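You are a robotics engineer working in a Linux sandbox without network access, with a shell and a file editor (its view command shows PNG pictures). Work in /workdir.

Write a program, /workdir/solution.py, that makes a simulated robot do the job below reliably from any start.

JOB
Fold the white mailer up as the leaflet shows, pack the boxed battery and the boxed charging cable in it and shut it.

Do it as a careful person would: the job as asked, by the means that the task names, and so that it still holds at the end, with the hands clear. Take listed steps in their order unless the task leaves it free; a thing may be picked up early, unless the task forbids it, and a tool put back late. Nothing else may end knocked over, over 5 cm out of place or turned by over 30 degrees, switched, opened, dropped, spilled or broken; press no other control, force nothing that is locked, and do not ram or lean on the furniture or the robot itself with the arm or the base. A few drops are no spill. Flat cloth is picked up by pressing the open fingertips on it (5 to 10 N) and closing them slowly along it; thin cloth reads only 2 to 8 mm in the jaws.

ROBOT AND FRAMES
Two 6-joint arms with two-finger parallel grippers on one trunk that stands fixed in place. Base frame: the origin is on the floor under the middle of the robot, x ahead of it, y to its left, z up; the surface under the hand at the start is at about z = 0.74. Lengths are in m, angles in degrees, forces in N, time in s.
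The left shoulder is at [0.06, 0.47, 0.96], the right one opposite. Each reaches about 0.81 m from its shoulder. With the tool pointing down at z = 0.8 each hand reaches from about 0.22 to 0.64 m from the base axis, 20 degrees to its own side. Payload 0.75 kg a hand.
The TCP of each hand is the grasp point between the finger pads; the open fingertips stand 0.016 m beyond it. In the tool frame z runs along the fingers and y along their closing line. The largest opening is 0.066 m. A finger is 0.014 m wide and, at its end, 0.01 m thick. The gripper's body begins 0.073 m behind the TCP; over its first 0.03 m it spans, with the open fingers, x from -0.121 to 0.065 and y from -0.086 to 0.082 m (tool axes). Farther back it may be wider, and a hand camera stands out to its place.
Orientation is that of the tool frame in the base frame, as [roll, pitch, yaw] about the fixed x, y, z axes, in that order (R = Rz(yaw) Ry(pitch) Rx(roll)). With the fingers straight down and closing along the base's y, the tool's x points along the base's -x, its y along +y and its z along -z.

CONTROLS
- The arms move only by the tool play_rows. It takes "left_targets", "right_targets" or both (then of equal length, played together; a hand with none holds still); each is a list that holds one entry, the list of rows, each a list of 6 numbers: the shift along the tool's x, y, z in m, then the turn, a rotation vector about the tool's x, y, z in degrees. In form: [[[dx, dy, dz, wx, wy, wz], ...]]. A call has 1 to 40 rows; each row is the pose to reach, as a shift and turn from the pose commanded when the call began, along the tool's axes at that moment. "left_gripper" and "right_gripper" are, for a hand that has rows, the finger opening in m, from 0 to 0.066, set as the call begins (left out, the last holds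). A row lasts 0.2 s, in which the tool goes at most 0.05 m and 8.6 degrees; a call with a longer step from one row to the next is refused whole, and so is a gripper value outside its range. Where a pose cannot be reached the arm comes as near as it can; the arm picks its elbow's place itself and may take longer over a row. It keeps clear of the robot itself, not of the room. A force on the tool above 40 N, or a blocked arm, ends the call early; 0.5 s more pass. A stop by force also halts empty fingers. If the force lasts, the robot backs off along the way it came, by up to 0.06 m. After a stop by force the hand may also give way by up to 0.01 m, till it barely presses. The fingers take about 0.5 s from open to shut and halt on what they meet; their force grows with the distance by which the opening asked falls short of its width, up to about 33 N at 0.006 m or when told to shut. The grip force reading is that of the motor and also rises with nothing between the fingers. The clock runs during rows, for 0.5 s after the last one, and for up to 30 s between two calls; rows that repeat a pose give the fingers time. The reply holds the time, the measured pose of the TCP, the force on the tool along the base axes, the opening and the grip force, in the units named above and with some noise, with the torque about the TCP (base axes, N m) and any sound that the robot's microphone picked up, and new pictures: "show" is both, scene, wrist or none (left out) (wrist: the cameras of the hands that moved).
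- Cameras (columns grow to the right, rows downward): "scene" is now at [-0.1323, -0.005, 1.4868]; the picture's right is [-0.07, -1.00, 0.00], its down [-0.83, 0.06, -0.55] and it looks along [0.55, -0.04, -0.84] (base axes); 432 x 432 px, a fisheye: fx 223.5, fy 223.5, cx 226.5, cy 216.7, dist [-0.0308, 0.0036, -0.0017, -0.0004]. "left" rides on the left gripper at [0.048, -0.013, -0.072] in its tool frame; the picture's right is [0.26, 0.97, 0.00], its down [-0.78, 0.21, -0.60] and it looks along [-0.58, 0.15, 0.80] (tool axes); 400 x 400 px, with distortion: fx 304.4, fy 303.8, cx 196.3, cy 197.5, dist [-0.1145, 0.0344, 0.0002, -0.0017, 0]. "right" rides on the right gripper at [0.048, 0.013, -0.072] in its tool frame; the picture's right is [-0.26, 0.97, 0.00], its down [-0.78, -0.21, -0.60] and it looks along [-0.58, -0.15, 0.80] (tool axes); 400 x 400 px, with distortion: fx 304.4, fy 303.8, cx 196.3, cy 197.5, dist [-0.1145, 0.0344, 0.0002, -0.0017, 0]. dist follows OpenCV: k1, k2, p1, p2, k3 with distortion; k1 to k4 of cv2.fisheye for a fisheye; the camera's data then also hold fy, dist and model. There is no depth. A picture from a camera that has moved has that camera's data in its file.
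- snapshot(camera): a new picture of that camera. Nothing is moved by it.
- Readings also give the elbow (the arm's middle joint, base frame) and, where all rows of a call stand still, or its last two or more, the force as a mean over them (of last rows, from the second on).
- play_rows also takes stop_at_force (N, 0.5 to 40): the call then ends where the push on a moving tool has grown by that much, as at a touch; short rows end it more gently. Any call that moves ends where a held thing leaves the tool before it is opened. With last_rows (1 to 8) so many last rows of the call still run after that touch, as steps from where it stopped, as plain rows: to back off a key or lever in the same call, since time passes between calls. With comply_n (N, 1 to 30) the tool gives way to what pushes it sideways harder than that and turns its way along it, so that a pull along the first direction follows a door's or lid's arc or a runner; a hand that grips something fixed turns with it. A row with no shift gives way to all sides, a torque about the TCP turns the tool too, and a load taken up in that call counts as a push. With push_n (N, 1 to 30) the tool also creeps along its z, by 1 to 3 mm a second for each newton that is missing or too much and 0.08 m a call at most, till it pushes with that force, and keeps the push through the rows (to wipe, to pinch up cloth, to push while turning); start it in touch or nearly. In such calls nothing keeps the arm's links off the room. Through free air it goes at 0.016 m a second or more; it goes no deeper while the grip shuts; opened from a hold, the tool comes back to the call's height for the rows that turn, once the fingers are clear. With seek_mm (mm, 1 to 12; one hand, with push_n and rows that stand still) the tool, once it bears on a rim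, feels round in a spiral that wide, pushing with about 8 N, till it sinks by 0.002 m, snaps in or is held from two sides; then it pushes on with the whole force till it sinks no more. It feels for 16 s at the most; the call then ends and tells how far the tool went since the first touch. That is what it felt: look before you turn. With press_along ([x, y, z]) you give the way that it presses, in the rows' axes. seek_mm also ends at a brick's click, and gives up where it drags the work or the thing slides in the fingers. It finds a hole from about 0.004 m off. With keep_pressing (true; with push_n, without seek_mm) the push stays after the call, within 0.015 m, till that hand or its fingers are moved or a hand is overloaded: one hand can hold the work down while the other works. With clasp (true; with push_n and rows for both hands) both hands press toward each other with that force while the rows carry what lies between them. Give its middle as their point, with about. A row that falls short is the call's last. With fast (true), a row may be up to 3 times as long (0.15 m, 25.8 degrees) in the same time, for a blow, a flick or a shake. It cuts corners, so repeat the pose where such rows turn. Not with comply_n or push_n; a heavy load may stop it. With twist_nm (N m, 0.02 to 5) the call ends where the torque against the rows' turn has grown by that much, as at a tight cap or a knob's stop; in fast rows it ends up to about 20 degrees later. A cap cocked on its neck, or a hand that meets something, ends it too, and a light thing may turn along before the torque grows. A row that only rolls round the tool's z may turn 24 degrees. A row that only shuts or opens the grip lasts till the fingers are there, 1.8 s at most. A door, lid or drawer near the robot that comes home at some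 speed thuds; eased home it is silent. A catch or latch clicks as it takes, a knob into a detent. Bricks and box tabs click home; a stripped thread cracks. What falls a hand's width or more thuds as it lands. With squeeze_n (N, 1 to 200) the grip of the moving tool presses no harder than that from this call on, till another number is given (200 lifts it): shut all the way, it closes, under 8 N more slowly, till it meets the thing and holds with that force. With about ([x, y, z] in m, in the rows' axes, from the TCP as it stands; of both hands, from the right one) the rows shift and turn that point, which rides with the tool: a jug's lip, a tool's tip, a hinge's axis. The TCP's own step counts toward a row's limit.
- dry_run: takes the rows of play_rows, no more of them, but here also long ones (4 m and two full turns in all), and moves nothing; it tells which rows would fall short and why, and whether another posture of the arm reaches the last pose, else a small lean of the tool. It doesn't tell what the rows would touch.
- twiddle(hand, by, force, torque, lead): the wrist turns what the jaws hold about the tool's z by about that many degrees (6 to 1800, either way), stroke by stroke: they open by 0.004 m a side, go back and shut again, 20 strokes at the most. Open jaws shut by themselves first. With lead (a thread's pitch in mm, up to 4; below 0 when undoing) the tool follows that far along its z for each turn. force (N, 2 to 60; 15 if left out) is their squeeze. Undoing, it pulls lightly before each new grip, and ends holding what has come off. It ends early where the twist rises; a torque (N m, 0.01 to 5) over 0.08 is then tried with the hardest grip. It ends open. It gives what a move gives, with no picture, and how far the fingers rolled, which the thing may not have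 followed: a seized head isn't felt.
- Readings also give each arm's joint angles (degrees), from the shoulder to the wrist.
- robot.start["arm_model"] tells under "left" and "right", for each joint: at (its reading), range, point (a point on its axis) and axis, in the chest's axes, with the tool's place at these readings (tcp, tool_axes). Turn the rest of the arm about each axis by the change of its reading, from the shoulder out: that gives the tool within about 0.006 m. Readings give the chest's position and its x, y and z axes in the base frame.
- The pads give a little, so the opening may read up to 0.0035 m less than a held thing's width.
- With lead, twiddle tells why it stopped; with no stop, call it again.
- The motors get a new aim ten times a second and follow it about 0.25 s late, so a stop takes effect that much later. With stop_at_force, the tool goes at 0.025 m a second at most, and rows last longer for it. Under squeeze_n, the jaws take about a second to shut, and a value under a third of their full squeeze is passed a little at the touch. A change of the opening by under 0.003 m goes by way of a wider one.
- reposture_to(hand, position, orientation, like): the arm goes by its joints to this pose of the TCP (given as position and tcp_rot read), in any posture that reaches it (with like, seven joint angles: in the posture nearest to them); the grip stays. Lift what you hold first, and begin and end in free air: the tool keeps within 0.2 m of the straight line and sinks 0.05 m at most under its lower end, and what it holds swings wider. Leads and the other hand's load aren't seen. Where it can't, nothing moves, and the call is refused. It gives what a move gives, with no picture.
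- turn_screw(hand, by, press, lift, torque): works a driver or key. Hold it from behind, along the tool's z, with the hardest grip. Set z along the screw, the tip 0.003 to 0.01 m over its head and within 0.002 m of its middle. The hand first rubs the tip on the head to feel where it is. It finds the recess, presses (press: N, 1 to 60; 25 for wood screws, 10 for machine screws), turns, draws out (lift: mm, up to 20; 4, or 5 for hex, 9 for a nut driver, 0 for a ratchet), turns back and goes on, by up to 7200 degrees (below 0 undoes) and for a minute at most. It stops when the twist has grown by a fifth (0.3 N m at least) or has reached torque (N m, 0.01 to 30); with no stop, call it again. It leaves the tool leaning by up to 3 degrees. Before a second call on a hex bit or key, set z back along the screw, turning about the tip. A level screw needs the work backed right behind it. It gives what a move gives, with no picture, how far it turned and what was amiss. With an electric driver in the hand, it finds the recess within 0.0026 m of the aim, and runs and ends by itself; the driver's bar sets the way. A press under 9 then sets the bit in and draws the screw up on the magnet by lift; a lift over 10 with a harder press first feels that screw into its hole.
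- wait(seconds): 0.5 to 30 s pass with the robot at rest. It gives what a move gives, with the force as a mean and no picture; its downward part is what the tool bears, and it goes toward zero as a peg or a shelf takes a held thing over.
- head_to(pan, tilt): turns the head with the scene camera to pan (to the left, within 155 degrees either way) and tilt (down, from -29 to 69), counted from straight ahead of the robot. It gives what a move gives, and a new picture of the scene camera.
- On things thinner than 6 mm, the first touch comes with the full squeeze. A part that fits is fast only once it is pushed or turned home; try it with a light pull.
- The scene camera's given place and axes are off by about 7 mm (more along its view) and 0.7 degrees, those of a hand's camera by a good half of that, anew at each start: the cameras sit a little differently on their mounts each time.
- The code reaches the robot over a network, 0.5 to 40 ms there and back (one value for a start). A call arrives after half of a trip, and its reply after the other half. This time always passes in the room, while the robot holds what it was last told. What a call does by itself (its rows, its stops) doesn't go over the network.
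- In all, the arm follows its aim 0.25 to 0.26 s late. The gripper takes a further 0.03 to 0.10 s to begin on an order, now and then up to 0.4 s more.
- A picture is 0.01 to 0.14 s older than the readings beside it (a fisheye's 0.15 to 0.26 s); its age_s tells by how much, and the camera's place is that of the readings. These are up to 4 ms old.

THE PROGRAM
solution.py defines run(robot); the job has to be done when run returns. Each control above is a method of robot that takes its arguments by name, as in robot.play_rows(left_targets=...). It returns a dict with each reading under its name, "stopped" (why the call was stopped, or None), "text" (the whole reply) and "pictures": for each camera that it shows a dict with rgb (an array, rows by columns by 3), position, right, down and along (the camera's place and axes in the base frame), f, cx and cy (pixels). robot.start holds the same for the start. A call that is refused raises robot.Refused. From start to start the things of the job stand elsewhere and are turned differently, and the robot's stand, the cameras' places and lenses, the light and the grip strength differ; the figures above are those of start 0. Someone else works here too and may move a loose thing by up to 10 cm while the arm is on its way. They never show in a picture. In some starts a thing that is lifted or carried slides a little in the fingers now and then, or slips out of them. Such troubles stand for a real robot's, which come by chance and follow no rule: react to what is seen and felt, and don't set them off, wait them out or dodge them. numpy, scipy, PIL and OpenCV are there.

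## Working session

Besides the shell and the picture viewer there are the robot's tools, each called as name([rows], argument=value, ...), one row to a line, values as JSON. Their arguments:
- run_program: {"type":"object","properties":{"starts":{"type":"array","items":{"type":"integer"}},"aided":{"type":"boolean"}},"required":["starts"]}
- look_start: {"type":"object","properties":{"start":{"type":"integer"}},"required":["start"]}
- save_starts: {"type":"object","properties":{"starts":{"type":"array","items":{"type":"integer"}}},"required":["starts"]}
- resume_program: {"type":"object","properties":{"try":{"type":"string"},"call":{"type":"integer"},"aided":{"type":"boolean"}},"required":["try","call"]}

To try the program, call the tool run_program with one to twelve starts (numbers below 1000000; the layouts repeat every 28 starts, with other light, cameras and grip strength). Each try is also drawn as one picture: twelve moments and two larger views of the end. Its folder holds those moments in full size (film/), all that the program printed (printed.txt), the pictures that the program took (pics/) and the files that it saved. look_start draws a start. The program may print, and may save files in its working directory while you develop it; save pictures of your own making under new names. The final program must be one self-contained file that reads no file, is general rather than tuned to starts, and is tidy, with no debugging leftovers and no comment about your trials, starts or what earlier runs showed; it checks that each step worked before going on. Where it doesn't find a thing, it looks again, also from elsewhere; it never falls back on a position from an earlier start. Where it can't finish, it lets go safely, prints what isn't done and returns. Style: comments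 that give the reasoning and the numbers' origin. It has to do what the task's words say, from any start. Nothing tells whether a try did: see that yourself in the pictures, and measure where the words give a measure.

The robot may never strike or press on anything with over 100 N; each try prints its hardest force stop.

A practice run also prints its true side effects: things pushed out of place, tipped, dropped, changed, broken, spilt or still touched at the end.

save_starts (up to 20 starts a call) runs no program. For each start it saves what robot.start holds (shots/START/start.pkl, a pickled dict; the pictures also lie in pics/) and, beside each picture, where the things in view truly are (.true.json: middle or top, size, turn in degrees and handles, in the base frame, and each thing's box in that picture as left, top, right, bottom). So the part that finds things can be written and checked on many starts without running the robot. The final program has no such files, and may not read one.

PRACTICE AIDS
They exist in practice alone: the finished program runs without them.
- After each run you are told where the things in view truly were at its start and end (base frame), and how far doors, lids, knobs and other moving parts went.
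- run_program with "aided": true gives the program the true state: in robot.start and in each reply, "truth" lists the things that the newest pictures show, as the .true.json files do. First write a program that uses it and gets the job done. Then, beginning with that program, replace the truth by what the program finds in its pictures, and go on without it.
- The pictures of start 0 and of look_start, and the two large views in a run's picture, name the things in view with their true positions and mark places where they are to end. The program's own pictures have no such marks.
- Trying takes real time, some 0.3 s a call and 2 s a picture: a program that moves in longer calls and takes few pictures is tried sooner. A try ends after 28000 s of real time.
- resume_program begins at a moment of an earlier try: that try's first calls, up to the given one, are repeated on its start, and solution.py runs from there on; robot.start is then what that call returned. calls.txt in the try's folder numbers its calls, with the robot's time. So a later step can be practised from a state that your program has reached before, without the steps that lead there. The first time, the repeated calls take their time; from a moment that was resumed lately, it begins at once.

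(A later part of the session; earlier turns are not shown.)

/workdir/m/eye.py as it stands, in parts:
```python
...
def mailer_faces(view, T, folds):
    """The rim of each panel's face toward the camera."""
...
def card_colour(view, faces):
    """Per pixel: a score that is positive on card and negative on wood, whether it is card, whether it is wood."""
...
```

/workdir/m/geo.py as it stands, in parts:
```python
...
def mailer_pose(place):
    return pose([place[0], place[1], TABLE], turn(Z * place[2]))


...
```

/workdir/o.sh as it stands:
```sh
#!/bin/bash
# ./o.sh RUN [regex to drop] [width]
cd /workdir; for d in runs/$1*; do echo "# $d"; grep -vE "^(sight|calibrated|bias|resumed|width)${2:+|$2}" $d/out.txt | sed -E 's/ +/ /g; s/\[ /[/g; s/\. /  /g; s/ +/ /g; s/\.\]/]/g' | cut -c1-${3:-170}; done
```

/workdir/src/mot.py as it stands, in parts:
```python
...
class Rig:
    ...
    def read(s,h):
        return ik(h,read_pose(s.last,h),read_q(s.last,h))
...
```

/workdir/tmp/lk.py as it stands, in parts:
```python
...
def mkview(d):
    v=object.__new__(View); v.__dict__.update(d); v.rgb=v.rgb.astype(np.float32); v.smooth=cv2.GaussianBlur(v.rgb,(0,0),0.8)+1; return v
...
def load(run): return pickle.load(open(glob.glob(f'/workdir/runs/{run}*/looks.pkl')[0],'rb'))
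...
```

```bash
cd /workdir; cat m/job.py m/fold.py
```

```text
# ---------------------------------------------------------------- the job
HEAD_TILT = 56
PLATFORM = 172, 826


class Job:
    def __init__(self, robot):
        self.rig = Rig(robot)
        self.place, self.folds = None, {}
        self.items = [Item('battery', (52, 84, 16), RIGHT), Item('cable', (46, 80, 18), LEFT)]
        self.scene_error = np.eye(4)

    def world(self, T):
        return mailer_pose(self.place) @ np.array(T)

    def where(self, h):
        return inv(mailer_pose(self.place)) @ self.rig.tip(h)

    def aim(self, h):
        return inv(mailer_pose(self.place)) @ self.rig.arm[h].aim()

    def move(self, targets, **options):
        return self.rig.move({h: self.world(T) for h, T in targets.items()}, **options)

    def cloud(self):
        F = frames(self.folds)
        return np.concatenate([apply(mailer_pose(self.place) @ F[name], P) for name, P in PANEL_POINTS.items()])

    def clearance(self, h, q, opening, cloud=None):
        """The hand's room to the other hand, the robot's platform, the leaflet and its joint limits.
        With a cloud of points, also to these and of the fingers to the table."""
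        T = fk(h, q + self.rig.arm[h].zero)
        fingers, body = hand_points(T, opening)
        P, told = np.r_[fingers, body], apply(fk(h, q), BODY_POINTS)
        other = np.concatenate(hand_points(self.rig.arm[-h].aim(), self.rig.arm[-h].opening))
        room = min(np.min(hand_distance(T, opening, other)) - 3, body[:, 2].min() - TABLE - 10,
                   2 * (np.hypot(*np.maximum(told[:, ::2] - PLATFORM, 0).T).min() - 15),
                   (630 + 0.3 * np.clip(P[:, 2] - TABLE, 0, None) - P[:, 0]).min(), 10 * joint_room(q) + 20)
        return room if cloud is None else min(room, np.min(hand_distance(T, opening, cloud)), fingers[:, 2].min() - TABLE)

    def travel(self, h, T, opening=None, **options):
        """Through free air to a pose in the base frame."""
        arm = self.rig.arm[h]
        opening = arm.opening if opening is None else opening
        cloud = np.concatenate([self.cloud()] + [item.faces()[1] for item in self.items if item.place is not None])
        if opening < arm.opening:
            self.rig.grip({h: opening}, rest=1)
        start, goal = arm.q, arm.joints(T)
        ends = [self.clearance(h, q, arm.opening, cloud) for q in (start, goal)]

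        def free(a, b):
            for q in np.linspace(a, b, int(abs(b - a).max() / 3) + 3)[1:]:
                tip = fk(h, q)
                need = min(25, *(room - 3 + 0.15 * gap(tip, fk(h, end))[0] for room, end in zip(ends, (start, goal))))
                if self.clearance(h, q, arm.opening, cloud) < need:
                    return False
            return True

        def backed(T):
            poses = [shifted(T, d * way) for d in (40, 90, 150) for way in (-T[:3, 2], Z, unit(Z - h * Y), -h * Y)]
            return [q for q in (ik(h, P) - arm.zero for P in poses) if joint_room(q) > 0]
        nodes = np.array([start, goal] + backed(arm.aim()) + backed(T)
                         + [ik(h, PARK[h]) * [1, 1, 1, 1, 1, 0] + [0, 0, 0, 0, 0, a] for a in (-140, -45, 50, 140)])
        cost, checked = abs((nodes[:, None] - nodes) * [3, 3, 3, 1, 1, 0.7]).max(2) + 10, set()
        while True:
            length, before = dijkstra(cost, indices=0, return_predecessors=True)
            if np.isinf(length[1]):
                raise Failed(f'no free way for the {NAME[h]} hand')
            route = [1]
            while route[0]:
                route.insert(0, before[route[0]])
            for a, b in zip(route, route[1:]):
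                if (a, b) not in checked and not free(nodes[a], nodes[b]):
                    cost[a, b] = cost[b, a] = np.inf
                    break
                checked.add((a, b))
            else:
                break
        reply = self.rig.swing({h: list(nodes[route[1:]])}, **options)
        if opening > arm.opening:
            self.rig.grip({h: opening}, rest=1)
        return reply

    def approach(self, h, T, opening, way=Z * 25):
        self.travel(h, self.world(shifted(T, way)), opening)

    def hold(self, h, x, y, lean, opening=0, force=12):
        R = tilt(h, *lean)
        T = pose([h * x, y, CARD + tip_reach(R, Z, opening)], R)
        self.approach(h, T, opening)
        self.move({h: [shifted(T, Z * 8), shifted(T, Z * 3), T]}, step=8, rest=0)
        self.rig.press(h, -force * Z)

    def let_go(self, h, way=Z * 25):
        self.rig.press(h, 0 * Z)
        self.move({h: shifted(self.aim(h), way)})

    def park(self, *hands):
        for h in hands:
            if gap(self.rig.arm[h].aim(), PARK[h])[0] > 1:
                self.travel(h, PARK[h])

    def scene(self):
        view = View(self.rig.call('snapshot', camera='scene')['pictures']['scene'])
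        view.camera = self.scene_error @ view.camera
        return view

    def scenes(self):
        """Pictures of the head's camera: straight ahead and, for as long as more are asked for, turned aside."""
        yield self.scene()
        for pan in (20, -20):
            self.rig.call('head_to', pan=pan, tilt=50)
            view = self.scene()
            self.rig.call('head_to', pan=0, tilt=HEAD_TILT)
            yield view

    def sight(self):
        """Finds the mailer anywhere on the table with the head's camera."""
        near, yaws = (self.place[:2], self.place[2] + np.arange(-45, 46, 3)) if self.folds else ((350, 0), range(-180, 180, 3))
        for view in self.scenes():
            score, place = find_mailer(view, self.folds, near, yaws)
            found = fit_mailer(view, place, self.folds, [{}], (5, 3, 2))
            say('sight', round(score, 2), found and (found[0], round(found[2].share, 2)))
            if found and score > 0.35 and found[2].share > 0.6:
                self.place = found[0]
                return
        raise Failed('the mailer is not to be seen')

    def look(self, h, guesses=({},)):
        """Measures the mailer's place and its folds with hand h's camera."""
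        for attempt, (x, y, z, spin) in enumerate([(130, -40, 185, 150), (150, -20, 215, 165), (130, -40, 185, 150)]):
            if attempt == 2:
                self.sight()
            self.travel(h, self.world(pose([h * x, y, z], tilt(h, 0, 0, spin))), WIDEST)
            view = self.rig.view(h)
            found = fit_mailer(view, self.place, self.folds, guesses, (24, 12, 6, 3))
            found = audit_look(self, h, view, guesses, found)
            if found and found[2].share > 0.6 and max(found[2].doubt[:3]) < 2:
                self.place, self.folds = found[:2]
                return
        raise Failed('the mailer does not look as it should')


# ---------------------------------------------------------------- laying out
def set_up(job):
    for h in HANDS:
        job.rig.reposture(h, PARK[h])
    job.rig.call('head_to', pan=0, tilt=HEAD_TILT)
    job.sight()
    for _ in range(3):
        before = job.place
        place = calibrate(job.rig, before)
        job.sight()
        if place is not None and max(abs(job.place - before)) < 2.5:
            job.scene_error, job.place = mailer_pose(place) @ inv(mailer_pose(job.place)), place
            job.home = np.array([np.clip(table_edge(job.scene()) + 125, 345, 370), 0, -90.])
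            audit(job, f'set up, home {job.home} scene error {place - before}')
            return
    raise Failed('the hand cameras did not make out the flat mailer')


def dragging(job, h, goal):
    """The path of a fingertip that is pressed on the blank on its way to the goal."""
    def path(x, y, side, back):
        R = turn(Z * job.home[2]) @ tilt(h, side, back, 0)
        return [pose(apply(mailer_pose(p), [h * x, y, CARD + tip_reach(R, Z)]), R) for p in np.linspace(job.place, goal, 6)]

    def merit(poses):
        return min(job.clearance(h, ik(h, T) - job.rig.arm[h].zero, 0) for T in poses[::5] + [shifted(poses[0], Z * 25)])
    paths = [path(*spot, *lean) for lean in ((18, 0), (26, -12), (34, -24)) for spot in ((120, 85), (120, 0), (180, 0), (75, 85))]
    return max(paths, key=lambda poses: min(merit(poses), 40) + min(joint_room(ik(h, T)) for T in poses).clip(max=9) * 10)


def square_up(job):
    for attempt in range(8):
        if all(abs(job.place - job.home) < [6, 8, 2.5]):
            return
        clear_way(job)
        start = job.place
        goal = start + (job.home - start) * (1.25 if attempt else 1)
        paths = {h: dragging(job, h, goal) for h in HANDS}
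        for h in HANDS:
            job.travel(h, shifted(paths[h][0], Z * 25), 0)
        job.sight()
        if max(abs(job.place - start)) < 12:
            job.rig.move({h: [shifted(paths[h][0], Z * z) for z in (8, 3, 0)] for h in HANDS}, step=8)
            job.rig.move({h: paths[h][0] for h in HANDS}, push={h: -5 * Z for h in HANDS}, rest=2)
            job.rig.move({h: paths[h][1:] for h in HANDS}, step=5)
            job.rig.move({h: [paths[h][-1], shifted(paths[h][-1], Z * 25)] for h in HANDS}, push={h: 0 * Z for h in HANDS})
            job.place = goal
        job.park(*HANDS)
        job.sight()
        audit(job, 'dragged')
    raise Failed('the flat mailer would not slide')


# ---------------------------------------------------------------- folding
def keyed(knots, step=9):
    """Rows at even steps of the first column, interpolated between the knots."""
    knots = np.array(knots, float)
    return [knots[0]] + [k for a, b in zip(knots, knots[1:]) for k in np.linspace(a, b, int(abs(b[0] - a[0]) / step) + 2)[1:]]


def leading(R, p, direction, opening=0):
    """Pose that puts the outer edge of the finger that leads in this direction at p."""
    return pose(p - R[:, 1] * (10 + opening / 2) * np.sign(R[:, 1] @ direction), R)


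def lifting(job, h, name, across, knots, sink=0):
    """knots: angle, radius, the hand's three tilt angles"""
    _, hinge, away, _ = PANELS[name]
    return [leading(tilt(h, *lean), hinge + across * abs(np.cross(away, Z)) + radius * (away * cos(angle) + Z * sin(angle))
                    + CARD / 2 * (away * sin(angle) - Z * cos(angle)) - Z * sink, -away) for angle, radius, *lean in keyed(knots)]


def catch_edge(job, h, name, across, length, lean):
    """Puts the finger on the table before a flat panel's edge and presses it against that edge."""
    def at(angle, radius, sink):
        return lifting(job, h, name, across, [(angle, length + radius, *lean)], sink)[0]
    job.approach(h, at(0, 8, 0), 0, Z * 15)
    job.move({h: at(0, 8, 4)}, step=5)
    sink = at(0, 8, 0)[2, 3] - job.where(h)[2, 3] + 1
    job.move({h: [at(0, 8, sink), at(0, -7, sink)]}, step=3)
    job.move({h: [at(a, -7, sink) for a in (11, 22, 33, 44)]}, step=6, rest=3)
    audit(job, f'pass1 {name} sink {sink:.1f}', h)
    job.move({h: [at(36, 8, sink), at(18, 9, sink), at(0, 7, sink - 1), at(0, -6, sink - 1)]}, step=6)
    return sink - 1


def pinching(folds, name, x, y, pitch, flip):
    """Pose of a hand that holds a panel at this point of the flat blank, its fingers lying in the panel's plane."""
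    z = -np.array([np.sign(x) * cos(pitch), sin(pitch), 0])
    return frames(folds)[name] @ pose([x, y, CARD / 2], np.c_[np.cross(Z * flip, z), Z * flip, z])


def pinch(job, h, T, opening, squeeze=200):
    """Shuts the fingers on a panel and tells whether they hold it."""
    job.approach(h, T, opening, -T[:3, 2] * 45)
    job.move({h: T}, step=7)
    job.rig.grip({h: 0}, squeeze_n=squeeze)
    audit(job, f'pinch w{job.rig.width(h):.1f}', -h)
    if job.rig.width(h) < 0.4:
        unpinch(job, h)
        return False
    return True


def unpinch(job, h):
    job.rig.grip({h: 26}, squeeze_n=200)
    job.let_go(h, -job.aim(h)[:3, 2] * 45)


def swept(name, angles):
    return [{name: a} for a in angles]


def raise_front(job):
    h = LEFT
    job.look(h)
    job.hold(RIGHT, 57, 44, (25, 15, 211), 56)
    for _ in range(4):
        job.look(h, swept('front', range(1, 100, 5)))
        if job.folds['front'] > 72:
            return
        sink = catch_edge(job, h, 'front', -45, 58, (4, 24, 0))
        job.move({h: lifting(job, h, 'front', -45, [(0, 50, 4, 24, 0), (45, 50, 10, 10, 0), (75, 44, 15, -4, 3)], sink)}, step=5, rest=0)
        over = [(75, 44, 15, -4, 3), (110, 44, 22, -2, 3), (152, 46, 29, 2, 3)]
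        job.move({h: lifting(job, h, 'front', -45, over)}, step=6)
        job.rig.wait(6)
        audit(job, 'front peak', h)
        job.move({h: lifting(job, h, 'front', -45, over[:0:-1] + [(62, 48, 15, -4, 3)])}, step=8)
        job.folds['front'] = 86
        job.let_go(h, np.array([0, -10, 40]))
    raise Failed('the front wall would not come up')


def raise_back_ear(job):
    h, ear = LEFT, ('back ear', LEFT)
    for _ in range(3):
        sink = catch_edge(job, h, ear, 76, 48.6, (-5, -8, 95))
        job.move({h: lifting(job, h, ear, 76, [(0, 41, -5, -8, 95), (45, 41, 3, -5, 100), (75, 35, 12, -3, 105),
                                               (112, 36, 24, -1, 110)], sink)}, step=4.5)
        job.rig.wait(5)
        job.move({h: lifting(job, h, ear, 76, [(112, 36, 24, -1, 110), (40, 40, 20, -1, 110)], sink)}, step=8)
        job.folds[ear] = 62
        job.let_go(h, np.array([-20, 0, 40]))
        job.look(h, swept(ear, range(1, 90, 5)))
        if job.folds[ear] > 48:
            job.let_go(RIGHT)
            return
    raise Failed('an ear of the back wall would not come up')


def raise_back(job):
    h, ear = LEFT, ('back ear', LEFT)

    def path(*knots):
        return [pinching({'back': wall, ear: angle}, ear, -88.4 - 28, 53.6 + 46, pitch, -1) for wall, angle, pitch in keyed(knots, 7)]
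    over = [(70, 28, 41), (105, -40, 40), (163, -70, 29)]
    for _ in range(3):
        job.hold(RIGHT, 180, 0, (24, 0, 0), WIDEST, 17)
        wall = job.folds.get('back', 0)
        start = (wall, job.folds[ear], np.interp(wall, (0, 70), (23, 41)))
        if pinch(job, h, path(start)[0], 26, 15):
            job.move({h: path(start, *(knot for knot in over if knot[0] > wall))}, step=5)
            job.rig.wait(6)
            audit(job, 'back peak', RIGHT)
            job.move({h: path(*over[:0:-1], (93, 10, 41))}, step=5)
            job.folds.update({'back': 87, ear: -12})
            unpinch(job, h)
        job.let_go(RIGHT)
        job.park(RIGHT)
        job.look(h, swept('back', range(1, 100, 4)))
        if job.folds['back'] > 78:
            return
    raise Failed('the back wall would not come up')


def hold_front(job, h):
    T = pose([h * 52, -53.6, 38], tilt(h, 30, 0, 0))
    for _ in range(3):
        if pinch(job, h, shifted(T, -Y * 46 * cos(job.folds['front'])), 30):
            job.move({h: T}, step=2)
            job.folds['front'] = 89
            return
        job.look(h)
    raise Failed('the fingers missed the front wall')


def overfold(job, h, name, path, peak, way_in, way_out):
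    """Pushes a panel past its place, holds it there till the crease has set and lets it come back."""
    start = min(job.folds.get(name, 0), 0) - 22
    job.approach(h, path(start), 0, way_in)
    job.move({h: [path(a) for a, in keyed([[start], [peak]], 10)]}, step=7)
    job.rig.wait(5)
    audit(job, f'peak {name}', h, -h)
    job.move({h: [path(a) for a, in keyed([[peak], [66]], 10)]}, step=10, rest=0)
    job.move({h: shifted(job.aim(h), way_out)})
    job.folds[name] = 88


def fold_ears(job, h):
    for wall, sign, along, up, first, last, peak in (('back', 1, 35, 33, (52, -14, 155), (52, -19, 153), 160),
                                                     ('front', -1, 36, 27, (39, -1, 65), (44, -1, 66), 154)):
        ear = (wall + ' ear', h)

        def path(a):
            R = tilt(h, *np.add(first, np.subtract(last, first) * max(a, 0) / 147))
            return pushing({wall: np.interp(a, (0, 90), (job.folds[wall], 92)), ear: a}, ear, h * (88.4 + along), sign * (53.6 + up), R)
        overfold(job, h, ear, path, peak, np.array([h * 15, 0, 20]), np.array([h * 25, 0, 25]))


def side(h, outer, top, inner):
    return {('outer', h): outer, ('top', h): top, ('inner', h): inner}


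def polar(h, angle, radius, y):
    return np.array([h * (90.7 + radius * cos(angle)), y, CARD / 2 + radius * sin(angle)])


def raise_side(job, h):
    def sweep(*knots):
        return [leading(tilt(h, *lean), polar(h, a, r, -8), -h * X) for a, r, *lean in keyed(knots)[1:]]
    end = ('inner', h)
    sink = catch_edge(job, h, end, -8, 56.4, (-8, -8, 90))
    job.move({h: lifting(job, h, end, -8, [(0, 50, -8, -8, 90), (25, 50, 4, -4, 90), (45, 47, 19, 0, 90), (62, 39, 32, 0, 90)], sink)},
             step=5)
    job.move({h: sweep((23, 88, 32, 0, 90), (60, 88, 36, 0, 88), (108, 88, 44, -4, 82))}, step=8)
    job.rig.wait(4)
    audit(job, 'side peak', h)
    job.move({h: sweep((108, 88, 44, -4, 82), (54, 92, 34, 0, 88), (42, 122, 30, 0, 90))}, step=12)
    job.folds.update(side(h, 49, 6, 14))


def nudge_back(job, h):
    def path(*angles):
        return [pushing({'back': a}, ('wing', h), h * 114, 185, tilt(h, 35, 8, 175)) for a, in keyed(np.c_[list(angles)], 4)]
    job.approach(h, path(72)[0], 0, np.array([h * 15, 5, 10]))
    job.move({h: path(72, 97)}, step=6, rest=3)
    job.move({h: path(97, 76)}, step=8)
    job.folds['back'] = 88


def roll_in(job, h):
    def lead(x, z, lean, opening=0):
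        return leading(tilt(h, lean, -3, -90), np.array([h * x, -4, z]), -h * X, opening)

    def arc(opening, *knots):
        return [leading(tilt(h, lean, -3, -90), polar(h, a, r, -4), -h * X, opening) for a, r, lean in keyed(knots)]

    def astride(x, z, lean, opening=0):
        return pose([h * (x - opening / 2 * cos(lean)), -4, z + opening / 2 * sin(lean)], tilt(h, lean, -3, -90))

    def push(inward, down):
        return {h: mailer_pose(job.place)[:3, :3] @ [-h * inward, 0, -down]}
    rig, wide = job.rig, 42
    job.approach(h, lead(170, 40, 14), 0, np.array([h * 8, 0, 30]))
    job.move({h: lead(170, 40, 14)}, rest=0)
    job.move({h: arc(0, (30, 74, 14), (60, 70, 15), (94, 68, 8))}, step=6)
    job.move({h: lead(82, 66, 0)}, step=2, push=push(5, 4), rest=4)
    job.move({h: lead(79, 61, -8)}, step=2, push=push(4, 8), rest=4)
    job.move({h: lead(79, 60, -8)}, step=2, push=push(2, 10), rest=22)
    audit(job, 'stroke', h)
    job.move({h: lead(79, 61, -5)}, push=push(0, 0))
    job.move({h: [lead(95, 75, 0), lead(120, 105, 10)]}, step=6)
    job.move({h: lead(122, 88, 19, wide)}, grip={h: wide}, step=8, rest=2)
    job.move({h: arc(wide, (66, 76, 19), (80, 69, 19), (115, 66, 19))}, step=5)
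    job.move({h: [astride(91, 40, 15, wide), astride(91, 19, 3, wide)]}, step=3, push=push(2, 0))
    audit(job, 'astride', h)
    job.move({h: astride(88, 18, 0)}, step=4, push=push(0, 0))
    rig.grip({h: 0}, squeeze_n=200)
    audit(job, f'shut w{rig.width(h):.1f}', h)
    rig.grip({h: 0}, rest=6, squeeze_n=3)
    job.move({h: astride(88, 14, 0)}, push=push(0, 4), step=1, rest=3)
    rig.grip({h: 24}, squeeze_n=200)
    job.move({h: [astride(88, 20, 0), astride(88, 110, 0)]}, push=push(0, 0))
    job.folds.update(side(h, 90, 90, 90))


def fold_side(job, h):
    states = [side(h, 90, 90, 90)] + [side(h, outer, top, inner) for outer in (0, 15, 30, 40, 50, 60)
                                      for top, inner in ((0, 0), (5, 15), (5, 35), (55, 15), (55, 35), (55, 60))]
    hold_front(job, -h)
    for attempt in range(5):
        job.look(h, states)
        outer = job.folds['outer', h]
        if outer > 80:
            job.folds.update({(name, h): 90 for name in ('outer', 'top', 'inner', 'front ear', 'back ear')})
            unpinch(job, -h)
            job.park(-h)
            job.look(h)
            return
        if outer < 30:
            fold_ears(job, h)
            raise_side(job, h)
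        else:
            if not job.folds.get(('outer', -h)):
                nudge_back(job, h)
            roll_in(job, h)
    raise Failed(f'the {NAME[h]} side wall would not lock')


# ---------------------------------------------------------------- shutting
def tuck_grip(job, h, lid, tuck):
    return pinching({'back': job.folds['back'], 'lid': lid, 'tuck': tuck}, 'tuck', h * 35, 215.5 + 24, 76, h)


def hold_tuck(job, h):
    for _ in range(3):
        if pinch(job, h, tuck_grip(job, h, job.folds.get('lid', 0), job.folds.get('tuck', 0)), 50):
            return
        job.look(h)
    raise Failed('the fingers missed the tuck flap')


def fold_wing(job, h):
    wing = ('wing', h)

    def path(a):
        R = tilt(h, *np.add((48, 20, 178), np.array((12, -35, -7)) * max(a, 0) / 160))
        return pushing({'back': job.folds['back'], wing: a}, wing, h * (82.3 + 36), 111.6 + 60, R)
    for _ in range(4):
        job.look(h, swept(wing, range(1, 100, 10)))
        if job.folds[wing] > 65:
            job.park(h)
            return
        job.park(h)
        hold_tuck(job, -h)
        overfold(job, h, wing, path, 162, np.array([h * 30, 5, 15]), np.array([h * 25, 0, 10]))
        unpinch(job, -h)
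        job.park(-h)
    raise Failed(f'the {NAME[h]} wing would not stay folded')


def bend_tuck(job):
    h = RIGHT
    for _ in range(3):
        hold_tuck(job, h)
        start = job.folds.get('tuck', 0)
        job.rig.press(h, -6 * Z)
        job.move({h: [tuck_grip(job, h, lid, tuck) for tuck, lid in keyed([(start, 0), (100, -8)], 6)]}, step=7)
        job.rig.wait(5)
        audit(job, 'tuck peak', h, -h)
        job.move({h: [tuck_grip(job, h, lid, tuck) for tuck, lid in keyed([(100, -8), (60, 0)], 6)]}, step=7, push={h: 0 * Z})
        job.folds['tuck'] = 52
        unpinch(job, h)
        job.look(h, swept('tuck', range(1, 80, 10)))
        if job.folds['tuck'] > 35:
            return
    raise Failed('the tuck flap would not stay bent')


def shut_lid(job):
    h, wide = RIGHT, 43

    def hand(lean):
        R = turn(X * -lean) @ tilt(h, 16, 0, 180)
        return R, R[:, 1] * np.sign(-R[1, 1]), 7 * R[:, 0] * np.sign(R[2, 0])

    def on_tuck(lid, tuck, lean):
        (R, forward, up), edge = hand(lean), 10 * (lid + tuck + lean < 90)
        p = on_panel({'back': 86, 'lid': lid + 4, 'tuck': tuck}, 'tuck', 5, 215.5 + 30 + edge)[0]
        return pose(p - forward * (wide / 2 + edge) + up, R)

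    def on_lid(lid, lean, x):
        R, forward, up = hand(lean)
        return pose(on_panel({'back': 86, 'lid': lid + 4}, 'lid', x, 215.5 - 40)[0] + forward * wide / 2 + up, R)
    path = [on_tuck(*knot[1:]) for knot in keyed([(0, -3, 32, -10), (20, -3, 52, -8), (55, 5, 85, 0), (83, 30, 95, 0),
                                                  (107, 47, 110, 0), (131, 66, 112, -18)], 6)]
    job.approach(h, path[0], wide, Z * 8)
    job.move({h: path}, step=5.5)
    audit(job, 'lid 66', h)
    job.move({h: [on_lid(*knot) for knot in keyed([(66, -18, 5), (76, -2, 5), (90, -2, 25)], 3)]}, step=4)
    job.rig.press(h, -5 * Z)
    job.rig.wait(8)
    audit(job, 'pressed', h)
    job.let_go(h, Z * 60)
    job.folds.update({'lid': 94, 'tuck': 86})
    job.look(h, swept('lid', range(1, 100, 5)))
    if job.folds['lid'] < 86:
        raise Failed('the lid did not stay shut')
```

```bash
cd /workdir; cat m/pack.py m/dev.py tmp/lk.py
```

```text
# ---------------------------------------------------------------- packing
TABLE_GRID = np.arange(190, 700, 3.), np.arange(-620, 620, 3.)


def grasp(h):
    return pose([0, 0, 4.5], tilt(h, 0, -12, -90))


def grasp_room(job, h, T):
    zero = job.rig.arm[h].zero
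    return min(job.clearance(h, ik(h, T) - zero, WIDEST), job.clearance(h, ik(h, shifted(T, Z * 40)) - zero, WIDEST, job.cloud()))


def grasp_at(job, h, place):
    """The better of the two ways round in which the hand can take a box that lies at this place."""
    return max((mailer_pose(place + [0, 0, a]) @ grasp(h) for a in (0, 180)),
               key=lambda T: min(grasp_room(job, h, T), 20) + joint_room(ik(h, T)) / 10)


def push_out(job, item):
    """Pushes a box away from the robot's platform, beside which the hand has no room to take it."""
    h, near = item.side, apply(mailer_pose(item.place), item.corners)[:, 0].min()
    T = pose([near - 22, item.place[1], TABLE + 8], turn(Z * -90) @ tilt(h, 0, 27, 90))
    job.travel(h, shifted(T, Z * 40), 36)
    job.rig.move({h: [T, shifted(T, X * 70), shifted(T, [62, 0, 40])]}, step=8)


def sight_item(job, item, ruled_out=()):
    for view in job.scenes():
        score, place = item.find(view, *TABLE_GRID, ruled_out)
        say('sight', item.name, round(score, 2), place)
        if score > 0.12:
            item.place = place
            return
    raise Failed(f'the {item.name} is not to be seen')


def pick(job, item):
    rig, h, ruled_out = job.rig, item.side, []
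    for _ in range(6):
        job.park(*HANDS)
        sight_item(job, item, ruled_out)
        if item.place[0] < 300 and grasp_room(job, h, grasp_at(job, h, item.place)) < 20:
            push_out(job, item)
            continue
        for height in (90, 40, 40, 40):
            before = item.place
            job.travel(h, shifted(grasp_at(job, h, before), Z * height), WIDEST)
            seen = item.measure(rig.view(h), before)
            if seen is None:
                ruled_out = [] if ruled_out else [before]
                break
            item.place, rise = seen
            if height == 40 and np.hypot(*(item.place - before)[:2]) < 6 and abs(wrap(item.place[2] - before[2], 180)) < 6:
                T = min((shifted(mailer_pose(item.place + [0, 0, a]), Z * rise) @ grasp(h) for a in (0, 180)),
                        key=lambda T: gap(T, rig.tip(h))[1])
                rig.move({h: [shifted(T, Z * 30), T]}, step=8)
                rig.grip({h: 0}, squeeze_n=25)
                say('width', item.name, rig.width(h))
                if holds(job, item):
                    item.place = None
                    rig.move({h: shifted(T, Z * 28)}, step=8)
                    return
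                release(job, item)
                break
    raise Failed(f'the {item.name} could not be picked up')


def holds(job, item):
    return -4 < job.rig.width(item.side) - item.size[0] < 2


def release(job, item, opening=WIDEST):
    job.rig.grip({item.side: opening}, squeeze_n=200)
    job.let_go(item.side, Z * 45)


def work_area(job):
    """Points that the blank passes on its way to its working place, and those of the fingers that lift the side flaps."""
    blank = np.concatenate(list(PANEL_POINTS.values()))
    fingers = [(h * x, y, 0) for h in HANDS for x in (225, 245) for y in (-25, -8, 10)]
    return np.concatenate([apply(mailer_pose(p), blank) for p in np.linspace(job.place, job.home, 5)]
                          + [apply(mailer_pose(job.home), fingers)])


def free_spot(job, item):
    xs, ys = np.arange(0, 850, 4), np.arange(-550, 550, 4)
    wood = np.uint8(card_map(job.scene(), xs, ys) < -0.3)
    own = apply(mailer_pose(item.place), item.corners[:4] * 1.35)
    cv2.fillPoly(wood, [np.int32((own[:, :2] - [xs[0], ys[0]])[:, ::-1] / 4)], 1)
    wood = cv2.morphologyEx(wood, cv2.MORPH_CLOSE, np.ones((3, 3)))
    for x, y, _ in work_area(job):
        cv2.circle(wood, (int((y - ys[0]) / 4), int((x - xs[0]) / 4)), 3, 0, -1)
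    room = 4 * cv2.distanceTransform(wood, cv2.DIST_L2, 5)
    merit = np.minimum(room, 75) - 0.1 * np.hypot(xs[:, None] - item.place[0], ys - item.place[1])
    merit[~np.outer((xs > 290) & (xs < 520), -item.side * ys > 200)] = -np.inf
    i, j = np.unravel_index(merit.argmax(), merit.shape)
    say('spot', item.name, xs[i], ys[j], room[i, j])
    return np.array([xs[i], ys[j], -90.])


def clear_way(job):
    for item in job.items:
        for _ in range(4):
            job.park(*HANDS)
            sight_item(job, item)
            local = abs(apply(inv(mailer_pose(item.place)), work_area(job))[:, :2]) - item.size[:2] / 2
            if np.hypot(*np.maximum(local, 0).T).min() > 14:
                break
            h, spot = item.side, free_spot(job, item)
            pick(job, item)
            T = grasp_at(job, h, spot)
            job.travel(h, shifted(T, Z * 28))
            job.rig.move({h: T}, step=8)
            release(job, item)
            item.place = spot
        else:
            raise Failed(f'the {item.name} stays in the way')


def pack(job, item, x):
    rig, h = job.rig, item.side
    job.look(h)
    for _ in range(4):
        pick(job, item)
        T = shifted(grasp(h), [h * x, 2.5, CARD])
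        job.travel(h, job.world(shifted(T, [h * (190 - x), -20, 28])))
        job.move({h: [shifted(T, [h * (190 - x), -20, 80]), shifted(T, [0, -6, 80])]}, step=20)
        slip = item.slip(rig.view(h), rig.tip(h) @ inv(grasp(h))) if holds(job, item) else None
        if slip is None or abs(slip[1]) > 15 or abs(slip[3]) > 20:
            job.move({h: [shifted(T, [h * (190 - x), -20, z]) for z in (80, 20, 4)]}, step=15)
            release(job, item)
            continue
        T = shifted(T, [0, -slip[1], max(0, -slip[2])])
        job.move({h: [shifted(T, Z * 60), shifted(T, Z * 8), T]}, step=7)
        rig.grip({h: item.size[0] + 7}, squeeze_n=200)
        job.move({h: shifted(T, [0, -3, 26])}, step=7)
        if item.name == 'battery':
            rig.grip({h: 0})
            job.move({h: [shifted(T, [-h * 46, -3, 26]), shifted(T, [-h * 46, 0, 2]), shifted(T, [-h * 8, 0, 2]),
                          shifted(T, [-h * 13, 0, 4])]}, step=6)
        job.move({h: shifted(T, [0, -10, 95])})
        rig.grip({h: WIDEST})
        item.measure(rig.view(h), job.place)
        audit(job, 'packed', h)
        job.park(h)
        return
    raise Failed(f'the {item.name} did not get into the mailer')


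STEPS = [('finding the mailer', set_up), ('laying the mailer straight', square_up), ('front wall', raise_front),
         ('back ear', raise_back_ear), ('back wall', raise_back),
         ('left side', lambda job: fold_side(job, LEFT)), ('right side', lambda job: fold_side(job, RIGHT)),
         ('battery', lambda job: pack(job, job.items[0], 20)), ('cable', lambda job: pack(job, job.items[1], 24)),
         ('right wing', lambda job: fold_wing(job, RIGHT)), ('left wing', lambda job: fold_wing(job, LEFT)),
         ('tuck', bend_tuck), ('lid', shut_lid), ('park', lambda job: job.park(*HANDS))]


import pickle,traceback,time
LOG=[]; TRUTH={}; SEEN={}; LOOKS=[]; DEV=dict(adopt=False,first=0,last=99,resume=None,audit=True)
def say(*a):
    np.set_printoptions(precision=1,suppress=True,linewidth=250)
    open('out.txt','a').write(' '.join(str(x) for x in a).replace('np.float64','').replace('np.float32','').replace('array','')+'\n')
def note_call(rig,name,r):
    rig.n=getattr(rig,'n',0)+1
    if 'truth' in r and r.get('pictures'): TRUTH['last']=parse_truth(r['truth'])
    LOG.append(dict(n=rig.n,name=name,r={k:v for k,v in r.items() if k!='pictures'},arm={h:dict(a.__dict__) for h,a in rig.arm.items()}))
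    extra=[l[:110] for l in r['text'].split('\n') if l.strip() and not l.startswith(('left_','right_','time','chest','head ','taken','stops so far')) and 'joints allow' not in l]
    if extra: say('call',rig.n,extra)
def flat(o):
    if type(o).__name__ in CLS: return ('@obj',type(o).__name__,flat(o.__dict__))
    if isinstance(o,dict): return {k:flat(v) for k,v in o.items()}
    if isinstance(o,list): return [flat(v) for v in o]
    return o
CLS=('Job','Rig','Arm','View','Item')
def unflat(o):
    if isinstance(o,tuple) and len(o)==3 and isinstance(o[0],str) and o[0]=='@obj':
        x=object.__new__(globals()[o[1]]); x.__dict__.update(unflat(o[2])); return x
    if isinstance(o,dict): return {k:unflat(v) for k,v in o.items()}
    if isinstance(o,list): return [unflat(v) for v in o]
    return o
def ckpt(job,name):
    rb=job.rig.robot; job.rig.robot=None; job.rig.last={k:v for k,v in job.rig.last.items() if k!='pictures'}
    pickle.dump(flat(job),open(f'ck_{name}.pkl','wb')); job.rig.robot=rb
    open(f'ck_{name}.txt','w').write(repr(sig(job.rig.last)))
def sig(r): return [float(r['time_s'])/100]+[float(x) for x in list(r['left_position'])+list(r['right_position'])]
def restore(robot,path):
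    job=unflat(pickle.load(open('/workdir/runs/'+path,'rb'))); job.rig.robot=robot; return job
TN={'front wall':'front','back wall':'back','lid':'lid','tuck flap':'tuck','white mailer':'floor','boxed battery':'battery','boxed charging cable':'cable'}
for _s in HANDS:
    for _a,_b in (('front ear','front ear'),('back ear','back ear'),('lid wing','wing'),('outer wall','outer'),('wall top','top'),('inner wall','inner')): TN[NAME[_s]+' '+_a]=(_b,_s)
def short(n): return n if isinstance(n,str) else NAME[n[1]][0].upper()+''.join(w[0] for w in n[0].split())
def fmt(folds): return ' '.join(f'{short(n)}={a:.0f}' for n,a in folds.items() if abs(a)>0.9 or n in SEEN)
def parse_truth(things): return {TN.get(x['name'].replace('white mailer ',''),x['name']):x for x in things}
def true_state(job,t):
    folds={n:t[n]['now'] for n in PANELS if n in t and 'now' in t[n]}
    TRUTH.setdefault('folds',{}).update(folds); allf={**job.folds,**TRUTH['folds']}; F=frames(allf)
    known=[n for n in folds if n in ('front','back','lid','tuck') and (PANELS[n][0]=='floor' or PANELS[n][0] in folds) or n[0]=='outer']
    A=np.array([apply(F[n],PANELS[n][1]) for n in known]+([[0,0,0]] if 'floor' in t else []))
    Bw=np.array([t[n]['pivot'] for n in known]+([t['floor']['centre']] if 'floor' in t else []))*1000
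    if len(A)<2: return None,folds,allf
    f=lambda x:np.r_[(apply(mailer_pose(x),A)-Bw)[:,:2].ravel(),(x[2]-t['floor']['yaw'])*2 if 'floor' in t else 0]
    p=least_squares(f,job.place).x
    if not hasattr(job,'bias'): job.bias=job.place-p; say('bias',job.bias); job.bias[2]=0
    return p+job.bias,folds,allf
def gather(job,cams,t=None):
    t=dict(t or {})
    for c in cams:
        r=job.rig.robot.snapshot(camera=c); job.rig.n+=1; t.update(parse_truth(r.get('truth',[])))
    return t
def aided(job): return 'truth' in job.rig.robot.start
def audit(job,tag,*hands):
    if not aided(job): return say('A',job.rig.n,tag)
    t=gather(job,[NAME[h] for h in hands]+['scene']); p,folds,allf=true_state(job,t)
    new={n:a for n,a in folds.items() if abs(a-SEEN.get(n,999 if abs(a)>1 else 0))>1.5}; SEEN.update(new)
    e=[(job.where(h)[:3,3]-job.aim(h)[:3,3]).round() for h in hands[:1]]
    its=[(i.name,apply(inv(mailer_pose(job.place)),np.array(t[i.name]['centre'])*1000+[*job.bias[:2],0]),round(wrap(t[i.name]['yaw']-job.place[2],180))) for i in job.items if i.name in t and tag=='packed']
    say('T',job.rig.n,tag,'off',None if p is None else p-job.place,*e,*(['tilt',t['floor']['tilt']] if t.get('floor',{}).get('tilt') else []),fmt(new),*its)
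def keep(view): return dict(rgb=view.rgb.astype(np.uint8),K=view.K,dist=view.dist,fisheye=view.fisheye,camera=view.camera)
def audit_look(job,h,view,guesses,found):
    rec=dict(kind='look',n=job.rig.n,h=h,view=keep(view),place=job.place,folds=dict(job.folds),guesses=guesses,arm={k:(job.rig.tip(k),job.rig.width(k)) for k in HANDS}); LOOKS.append(rec)
    q=found and f'share {found[2].share:.2f} n {len(found[2].index)} doubt {max(found[2].doubt[:3]):.1f}'
    if not aided(job): say('L',job.rig.n,q,found and found[0]-job.place,found and fmt(found[1])); return found
    p,folds,allf=true_state(job,gather(job,['scene'],TRUTH['last'])); rec.update(tplace=p,tfolds=allf)
    if p is None: p=job.place
    say('L',job.rig.n,q,'moved',p-job.place,'err',found and found[0]-p,found and ' '.join(f'{short(n)}={folds.get(n,np.nan):.0f}/{a:.0f}' for n,a in found[1].items() if abs(a-folds.get(n,a))>3 or n in guesses[0]))
    if DEV['adopt']: return p,{n:(90 if a==90 and abs(allf.get(n,0)-90)<5 else allf.get(n,a)) for n,a in {**job.folds,**guesses[0]}.items()},Fit(0,np.zeros(3),1,0,0,0)
    return found
def true_item(item):
    t=TRUTH.get('last',{}).get(item.name)
    return t and np.r_[np.array(t['centre'][:2])*1000,t['yaw']]+DEV['job'].bias
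def audit_item(item,view,score,place,fit):
    t=true_item(item); LOOKS.append(dict(kind='item',n=DEV['job'].rig.n,name=item.name,view=keep(view),place=place,tplace=t))
    e=place+(fit.x[:3] if fit else 0)-(0 if t is None else t); e[2]=wrap(e[2],180)
    say('I',DEV['job'].rig.n,item.name,f'score {score:.2f}',fit and f'share {fit.share:.2f} n {len(fit.index)} z {fit.x[3]:.1f}','at' if t is None else 'err',e)
def audit_held(item,view,T,fit):
    job=DEV['job']; t=TRUTH.get('last',{}).get(item.name); h=item.side
    LOOKS.append(dict(kind='held',n=job.rig.n,name=item.name,view=keep(view),T=T,truth=t,bias=getattr(job,'bias',0)))
    say('H',job.rig.n,item.name,'w',round(job.rig.width(h),1),fit and (round(fit.share,2),fit.x),t and (apply(inv(T),np.array(t['centre'])*1000+[*job.bias[:2],0])-Z*item.size[2]/2,t.get('tilt')))
def check_hands(rig,paths,grip):
    worst=999
    for i in range(0,max(map(len,paths.values()))):
        T={h:fk(h,(paths[h][min(i,len(paths[h])-1)][0] if h in paths else rig.arm[h].q)+rig.arm[h].zero) for h in HANDS}
        if gap(T[LEFT],T[RIGHT])[0]>400: continue
        w={h:(grip or {}).get(h,rig.arm[h].opening) for h in HANDS}
        worst=min(worst,*(np.min(hand_distance(T[h],w[h],np.concatenate(hand_points(T[-h],w[-h])))) for h in HANDS))
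    if worst<18: say('HANDS',rig.n+1,round(worst))
def run(robot):
    t0=time.time()
    try:
        if robot.start['time_s']>1:
            import glob
            f=min(sorted(glob.glob('/workdir/runs/*/ck_*.txt'))[::-1],key=lambda f:np.abs(np.array(eval(open(f).read()))-sig(robot.start)).sum())[14:-3]
            say('resumed',f); DEV['first']=int(f.split('_')[-1][:-1]); job=restore(robot,f+'pkl'); job.rig.last=robot.start
        else: job=Job(robot)
        DEV['job']=job
        for k,(title,step) in enumerate(STEPS):
            if DEV['first']<=k<=DEV['last']:
                if k: ckpt(job,k)
                say('==',k,title,'call',getattr(job.rig,'n',0),'t',job.rig.last['time_s'],'real',round(time.time()-t0)); step(job)
        audit(job,'packed'); ckpt(job,DEV['last']+1); say('== END call',job.rig.n,'t',job.rig.last['time_s'],'real',round(time.time()-t0))
    except Exception as e: say('FAIL',repr(e)[:200],[f'{f.name}:{f.lineno}' for f in traceback.extract_tb(e.__traceback__)][1:])
    finally: pickle.dump(LOG,open('log.pkl','wb')); pickle.dump(LOOKS,open('looks.pkl','wb'))
# tmp/lk.py RUN:n,n RUN:n ... -> tmp/a.png with the present tracker's overlay
import sys,pickle,glob
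exec(open('/workdir/solution.py').read())
np.set_printoptions(precision=1,suppress=True,linewidth=200)
def mkview(d):
    v=object.__new__(View); v.__dict__.update(d); v.rgb=v.rgb.astype(np.float32); v.smooth=cv2.GaussianBlur(v.rgb,(0,0),0.8)+1; return v
ITEMS={i.name:i for i in (Item('battery', (52, 84, 16), RIGHT), Item('cable', (46, 80, 18), LEFT))}
def load(run): return pickle.load(open(glob.glob(f'/workdir/runs/{run}*/looks.pkl')[0],'rb'))
def outline(im,v,faces,c):
    for f in faces: cv2.polylines(im,[np.int32(v.project(f)*16)],True,c,1,cv2.LINE_AA,4)
def draw(r):
    v=mkview(r['view']); im=v.rgb.astype(np.uint8).copy(); fit=None
    if r['kind']=='look':
        f=fit_mailer(v,r['place'],r['folds'],r['guesses'],(24,12,6,3))
        if f: fit=f[2]; outline(im,v,mailer_faces(v,mailer_pose(f[0]),f[1]),(0,90,255)); print(r['n'],f[0]-r['place'],round(fit.share,2),fmt(f[1]))
    elif r['kind']=='item':
        it=ITEMS[r['name']]; fit=fit_outline(v,it.colour(v),lambda x:it.faces(shifted(mailer_pose(r['place']+x[:3]),Z*x[3])),[6,6,6,3],(16,8,4,4))
        if fit: outline(im,v,it.faces(shifted(mailer_pose(r['place']+fit.x[:3]),Z*fit.x[3]))[1:2],(0,90,255)); print(r['n'],fit.x,round(fit.share,2))
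    elif r['kind']=='held':
        it=ITEMS[r['name']]; T=r['T'] if 'T' in r else r['tip']@inv(grasp(it.side)); fit=fit_outline(v,it.colour(v),lambda x:it.faces(T@twist(x)),[1.5,8,4,8,2,2],(40,20,10,5))
        if fit: outline(im,v,it.faces(T@twist(fit.x))[1:2],(0,90,255)); print(r['n'],fit.x,round(fit.share,2))
    if fit:
        for e in fit.edge: cv2.circle(im,np.int32(e.round()).tolist(),1,(255,0,0),-1)
    cv2.putText(im,str(r['n']),(4,18),0,0.6,(255,255,0),2); return im
if __name__=='__main__':
    ims=[]
    for a in sys.argv[1:]:
        run,ns=a.split(':'); L=load(run); ims+=[draw(r) for r in L if ns=='*' or str(r['n']) in ns.split(',') or r['kind']==ns]
    c=4 if len(ims)>6 else 3; ims+=[ims[0]*0]*(-len(ims)%c)
    im=np.vstack([np.hstack(ims[i:i+c]) for i in range(0,len(ims),c)]); cv2.imwrite('/workdir/tmp/a.png',im[...,::-1])
```

```bash
cd /workdir; export OMP_NUM_THREADS=1; ./o.sh 074_start12 | tail -12; python3 tmp/lk.py 074_start12:208,211,215 074_start11:217,220,224 074_start4:170,173,177
```

```text
T 159 peak ('front ear', -1) off [3.6 1.2 0.4] [-1 -1 -2] back=81 Lfe=158 Lbe=85
T 167 pass1 ('inner', -1) sink 2.1 off [4.2 1.1 0.2] [-7 2 1] Lt=14 Li=22
T 173 side peak off [4.2 1 0.2] [1 0 2] Lfe=92 Lo=90 Lt=11 Li=40
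L 178 share 0.87 n 131 doubt 0.9 moved [4.5 1.1 0.4] err [-0.7 -0.1 -0.5] Lo=nan/49 Lt=1/6 Li=22/16 Lfe=92/88
T 190 stroke off [0.1 1 1.3] [4 -4 -5] back=86 lid=1 Lw=1 Lt=100 Li=23
T 197 astride off [0.5 0.3 1.1] [0 0 3] Lt=98 Li=34
T 201 shut w5.7 off [0.8 0.5 0.5] [0 0 3] Lt=71 Li=109
call 203 ['heard: click, click']
L 209 share 0.28 n 45 doubt 0.9 moved [0.2 0.9 1.3] err [5.7 -21.6 -0.9] Lo=nan/90 Lt=88/90 Li=92/90
L 212 share 0.60 n 90 doubt 1.0 moved [0.4 1 1.2] err [-1.2 -0.7 -0.7] Lo=90/90 Lt=88/90 Li=nan/90
L 216 share 0.34 n 52 doubt 0.6 moved [-3 1.4 1.6] err [4.5 -21.6 -0.6] Lo=nan/90 Lt=88/90 Li=92/90
FAIL Failed('the mailer does not look as it should') ['<lambda>:1434', 'fold_side:1183', 'look:899']
208 [  6.  -20.7   0.4] 0.28 front=89 Lbe=88 back=86 Lo=90 Lt=90 Li=90 Lfe=88
211 [-0.9  0.3  0.4] 0.6 front=90 Lbe=88 back=86 Lo=90 Lt=90 Li=90 Lfe=88
215 [  1.5 -20.3   1. ] 0.34 front=89 Lbe=88 back=86 Lo=90 Lt=90 Li=90 Lfe=88
217 [ 0.1 -0.1  0.2] 0.5 front=89 Lbe=88 back=86 Lo=90 Lt=90 Li=90 Lfe=88
220 [-1.1 -0.3  0.5] 0.53 front=90 Lbe=88 back=86 Lo=90 Lt=90 Li=90 Lfe=88
224 [ 2.3 -3.7 -1. ] 0.5 front=89 Lbe=88 back=86 Lo=90 Lt=90 Li=90 Lfe=88
170 [3.2 1.  0.2] 0.53 front=89 Lbe=88 back=81 Lo=48 Lt=3 Li=34 Lfe=88
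173 [ 2.1 -2.5  0.1] 0.57 front=87 Lbe=88 back=78 Lo=50 Lt=55 Li=60 Lfe=88
177 [-0.7 -5.  -0.6] 0.54 front=89 Lbe=88 back=78 Lo=41 Lt=3 Li=33 Lfe=88
```

View /workdir/tmp/a.png

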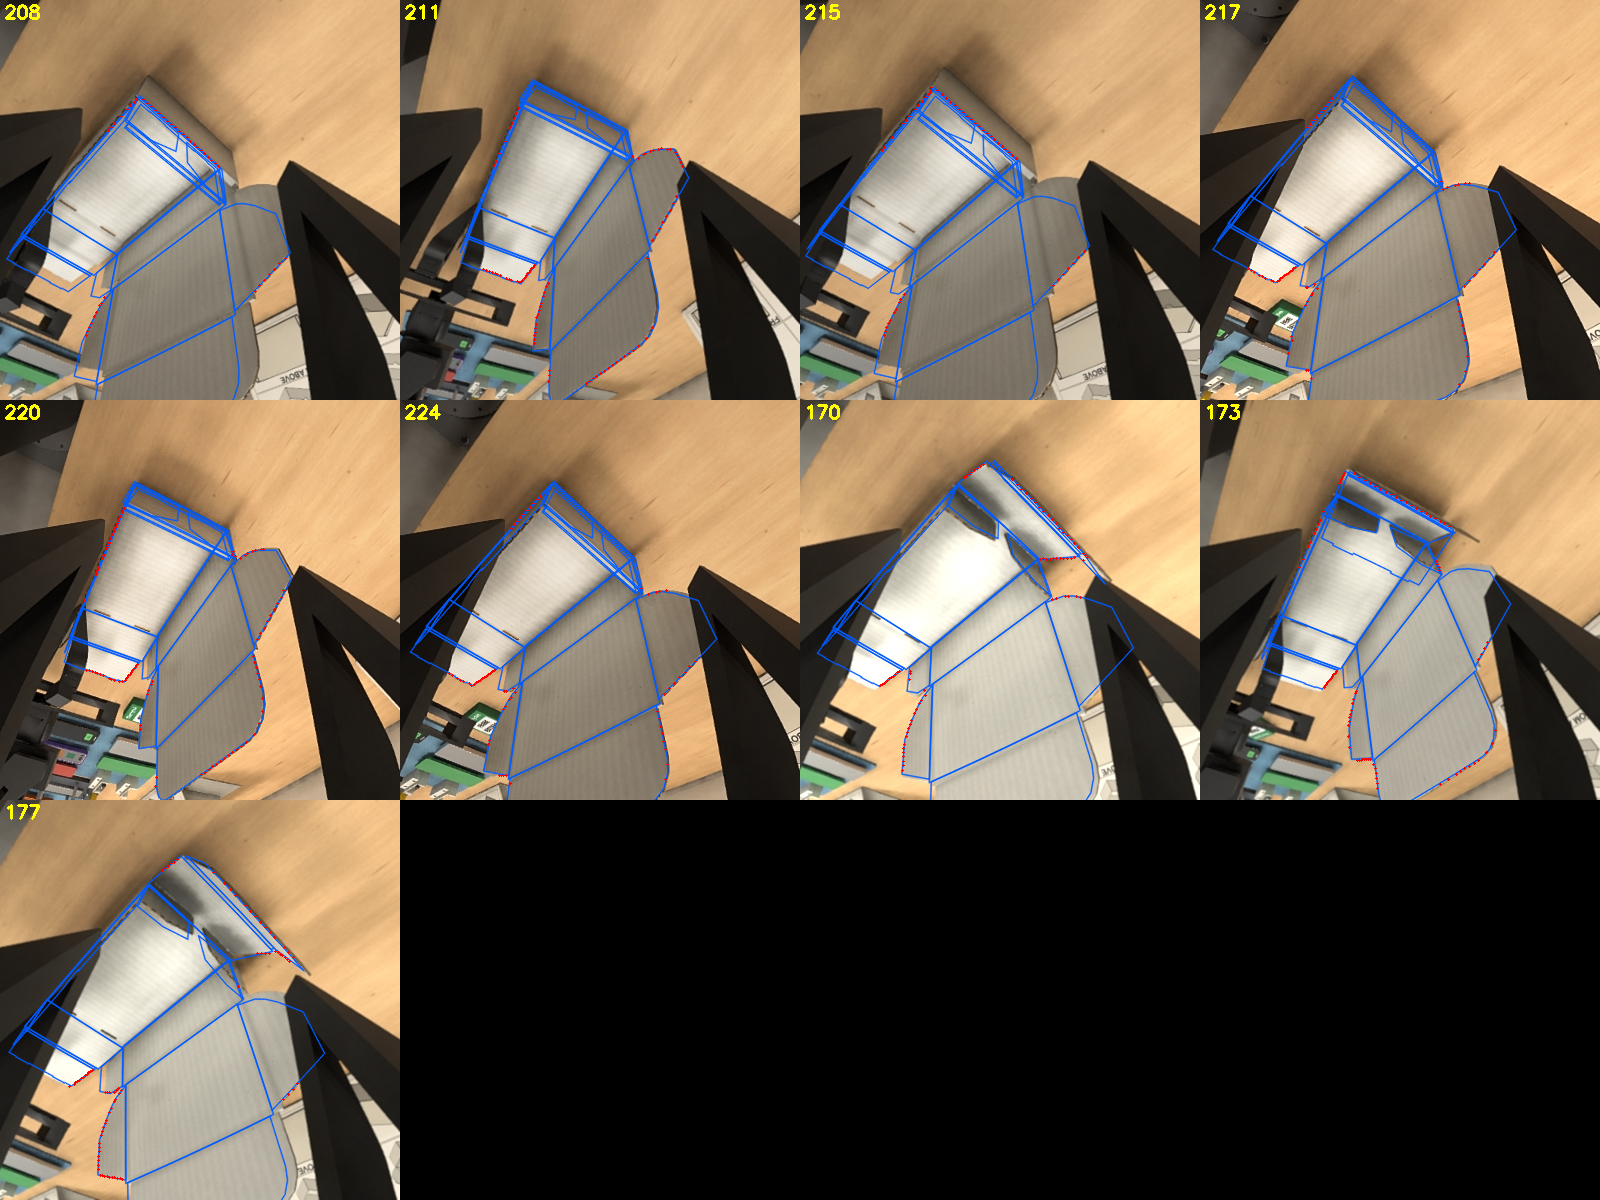

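```bash
cd /workdir; export OMP_NUM_THREADS=1; cat > tmp/col.py <<'E'
import sys; sys.argv=sys.argv[:1]+sys.argv[1:]
exec(open('/workdir/tmp/lk.py').read().split("if __name__")[0])
ims=[]
for a in sys.argv[1:]:
    run,ns=a.split(':')
    for r in load(run):
        if str(r['n']) in ns.split(','):
            v=mkview(r['view']); R,G,B=np.moveaxis(v.smooth,-1,0)
            c=card_colour(v,mailer_faces(v,mailer_pose(r['place']),r['folds']))
            ims.append(np.vstack([v.rgb.astype(np.uint8)[...,::-1],cv2.applyColorMap(np.uint8(np.clip((B/R-0.4)/0.7,0,1)*255),cv2.COLORMAP_TURBO),np.uint8(np.dstack([c[...,1],c[...,1],c[...,2]])*255)]))
cv2.imwrite('tmp/a.png',np.hstack(ims))
E
python3 tmp/col.py 074_start12:208 074_start11:217 074_start4:170 074_start9:407
```

```text
(no output)
```

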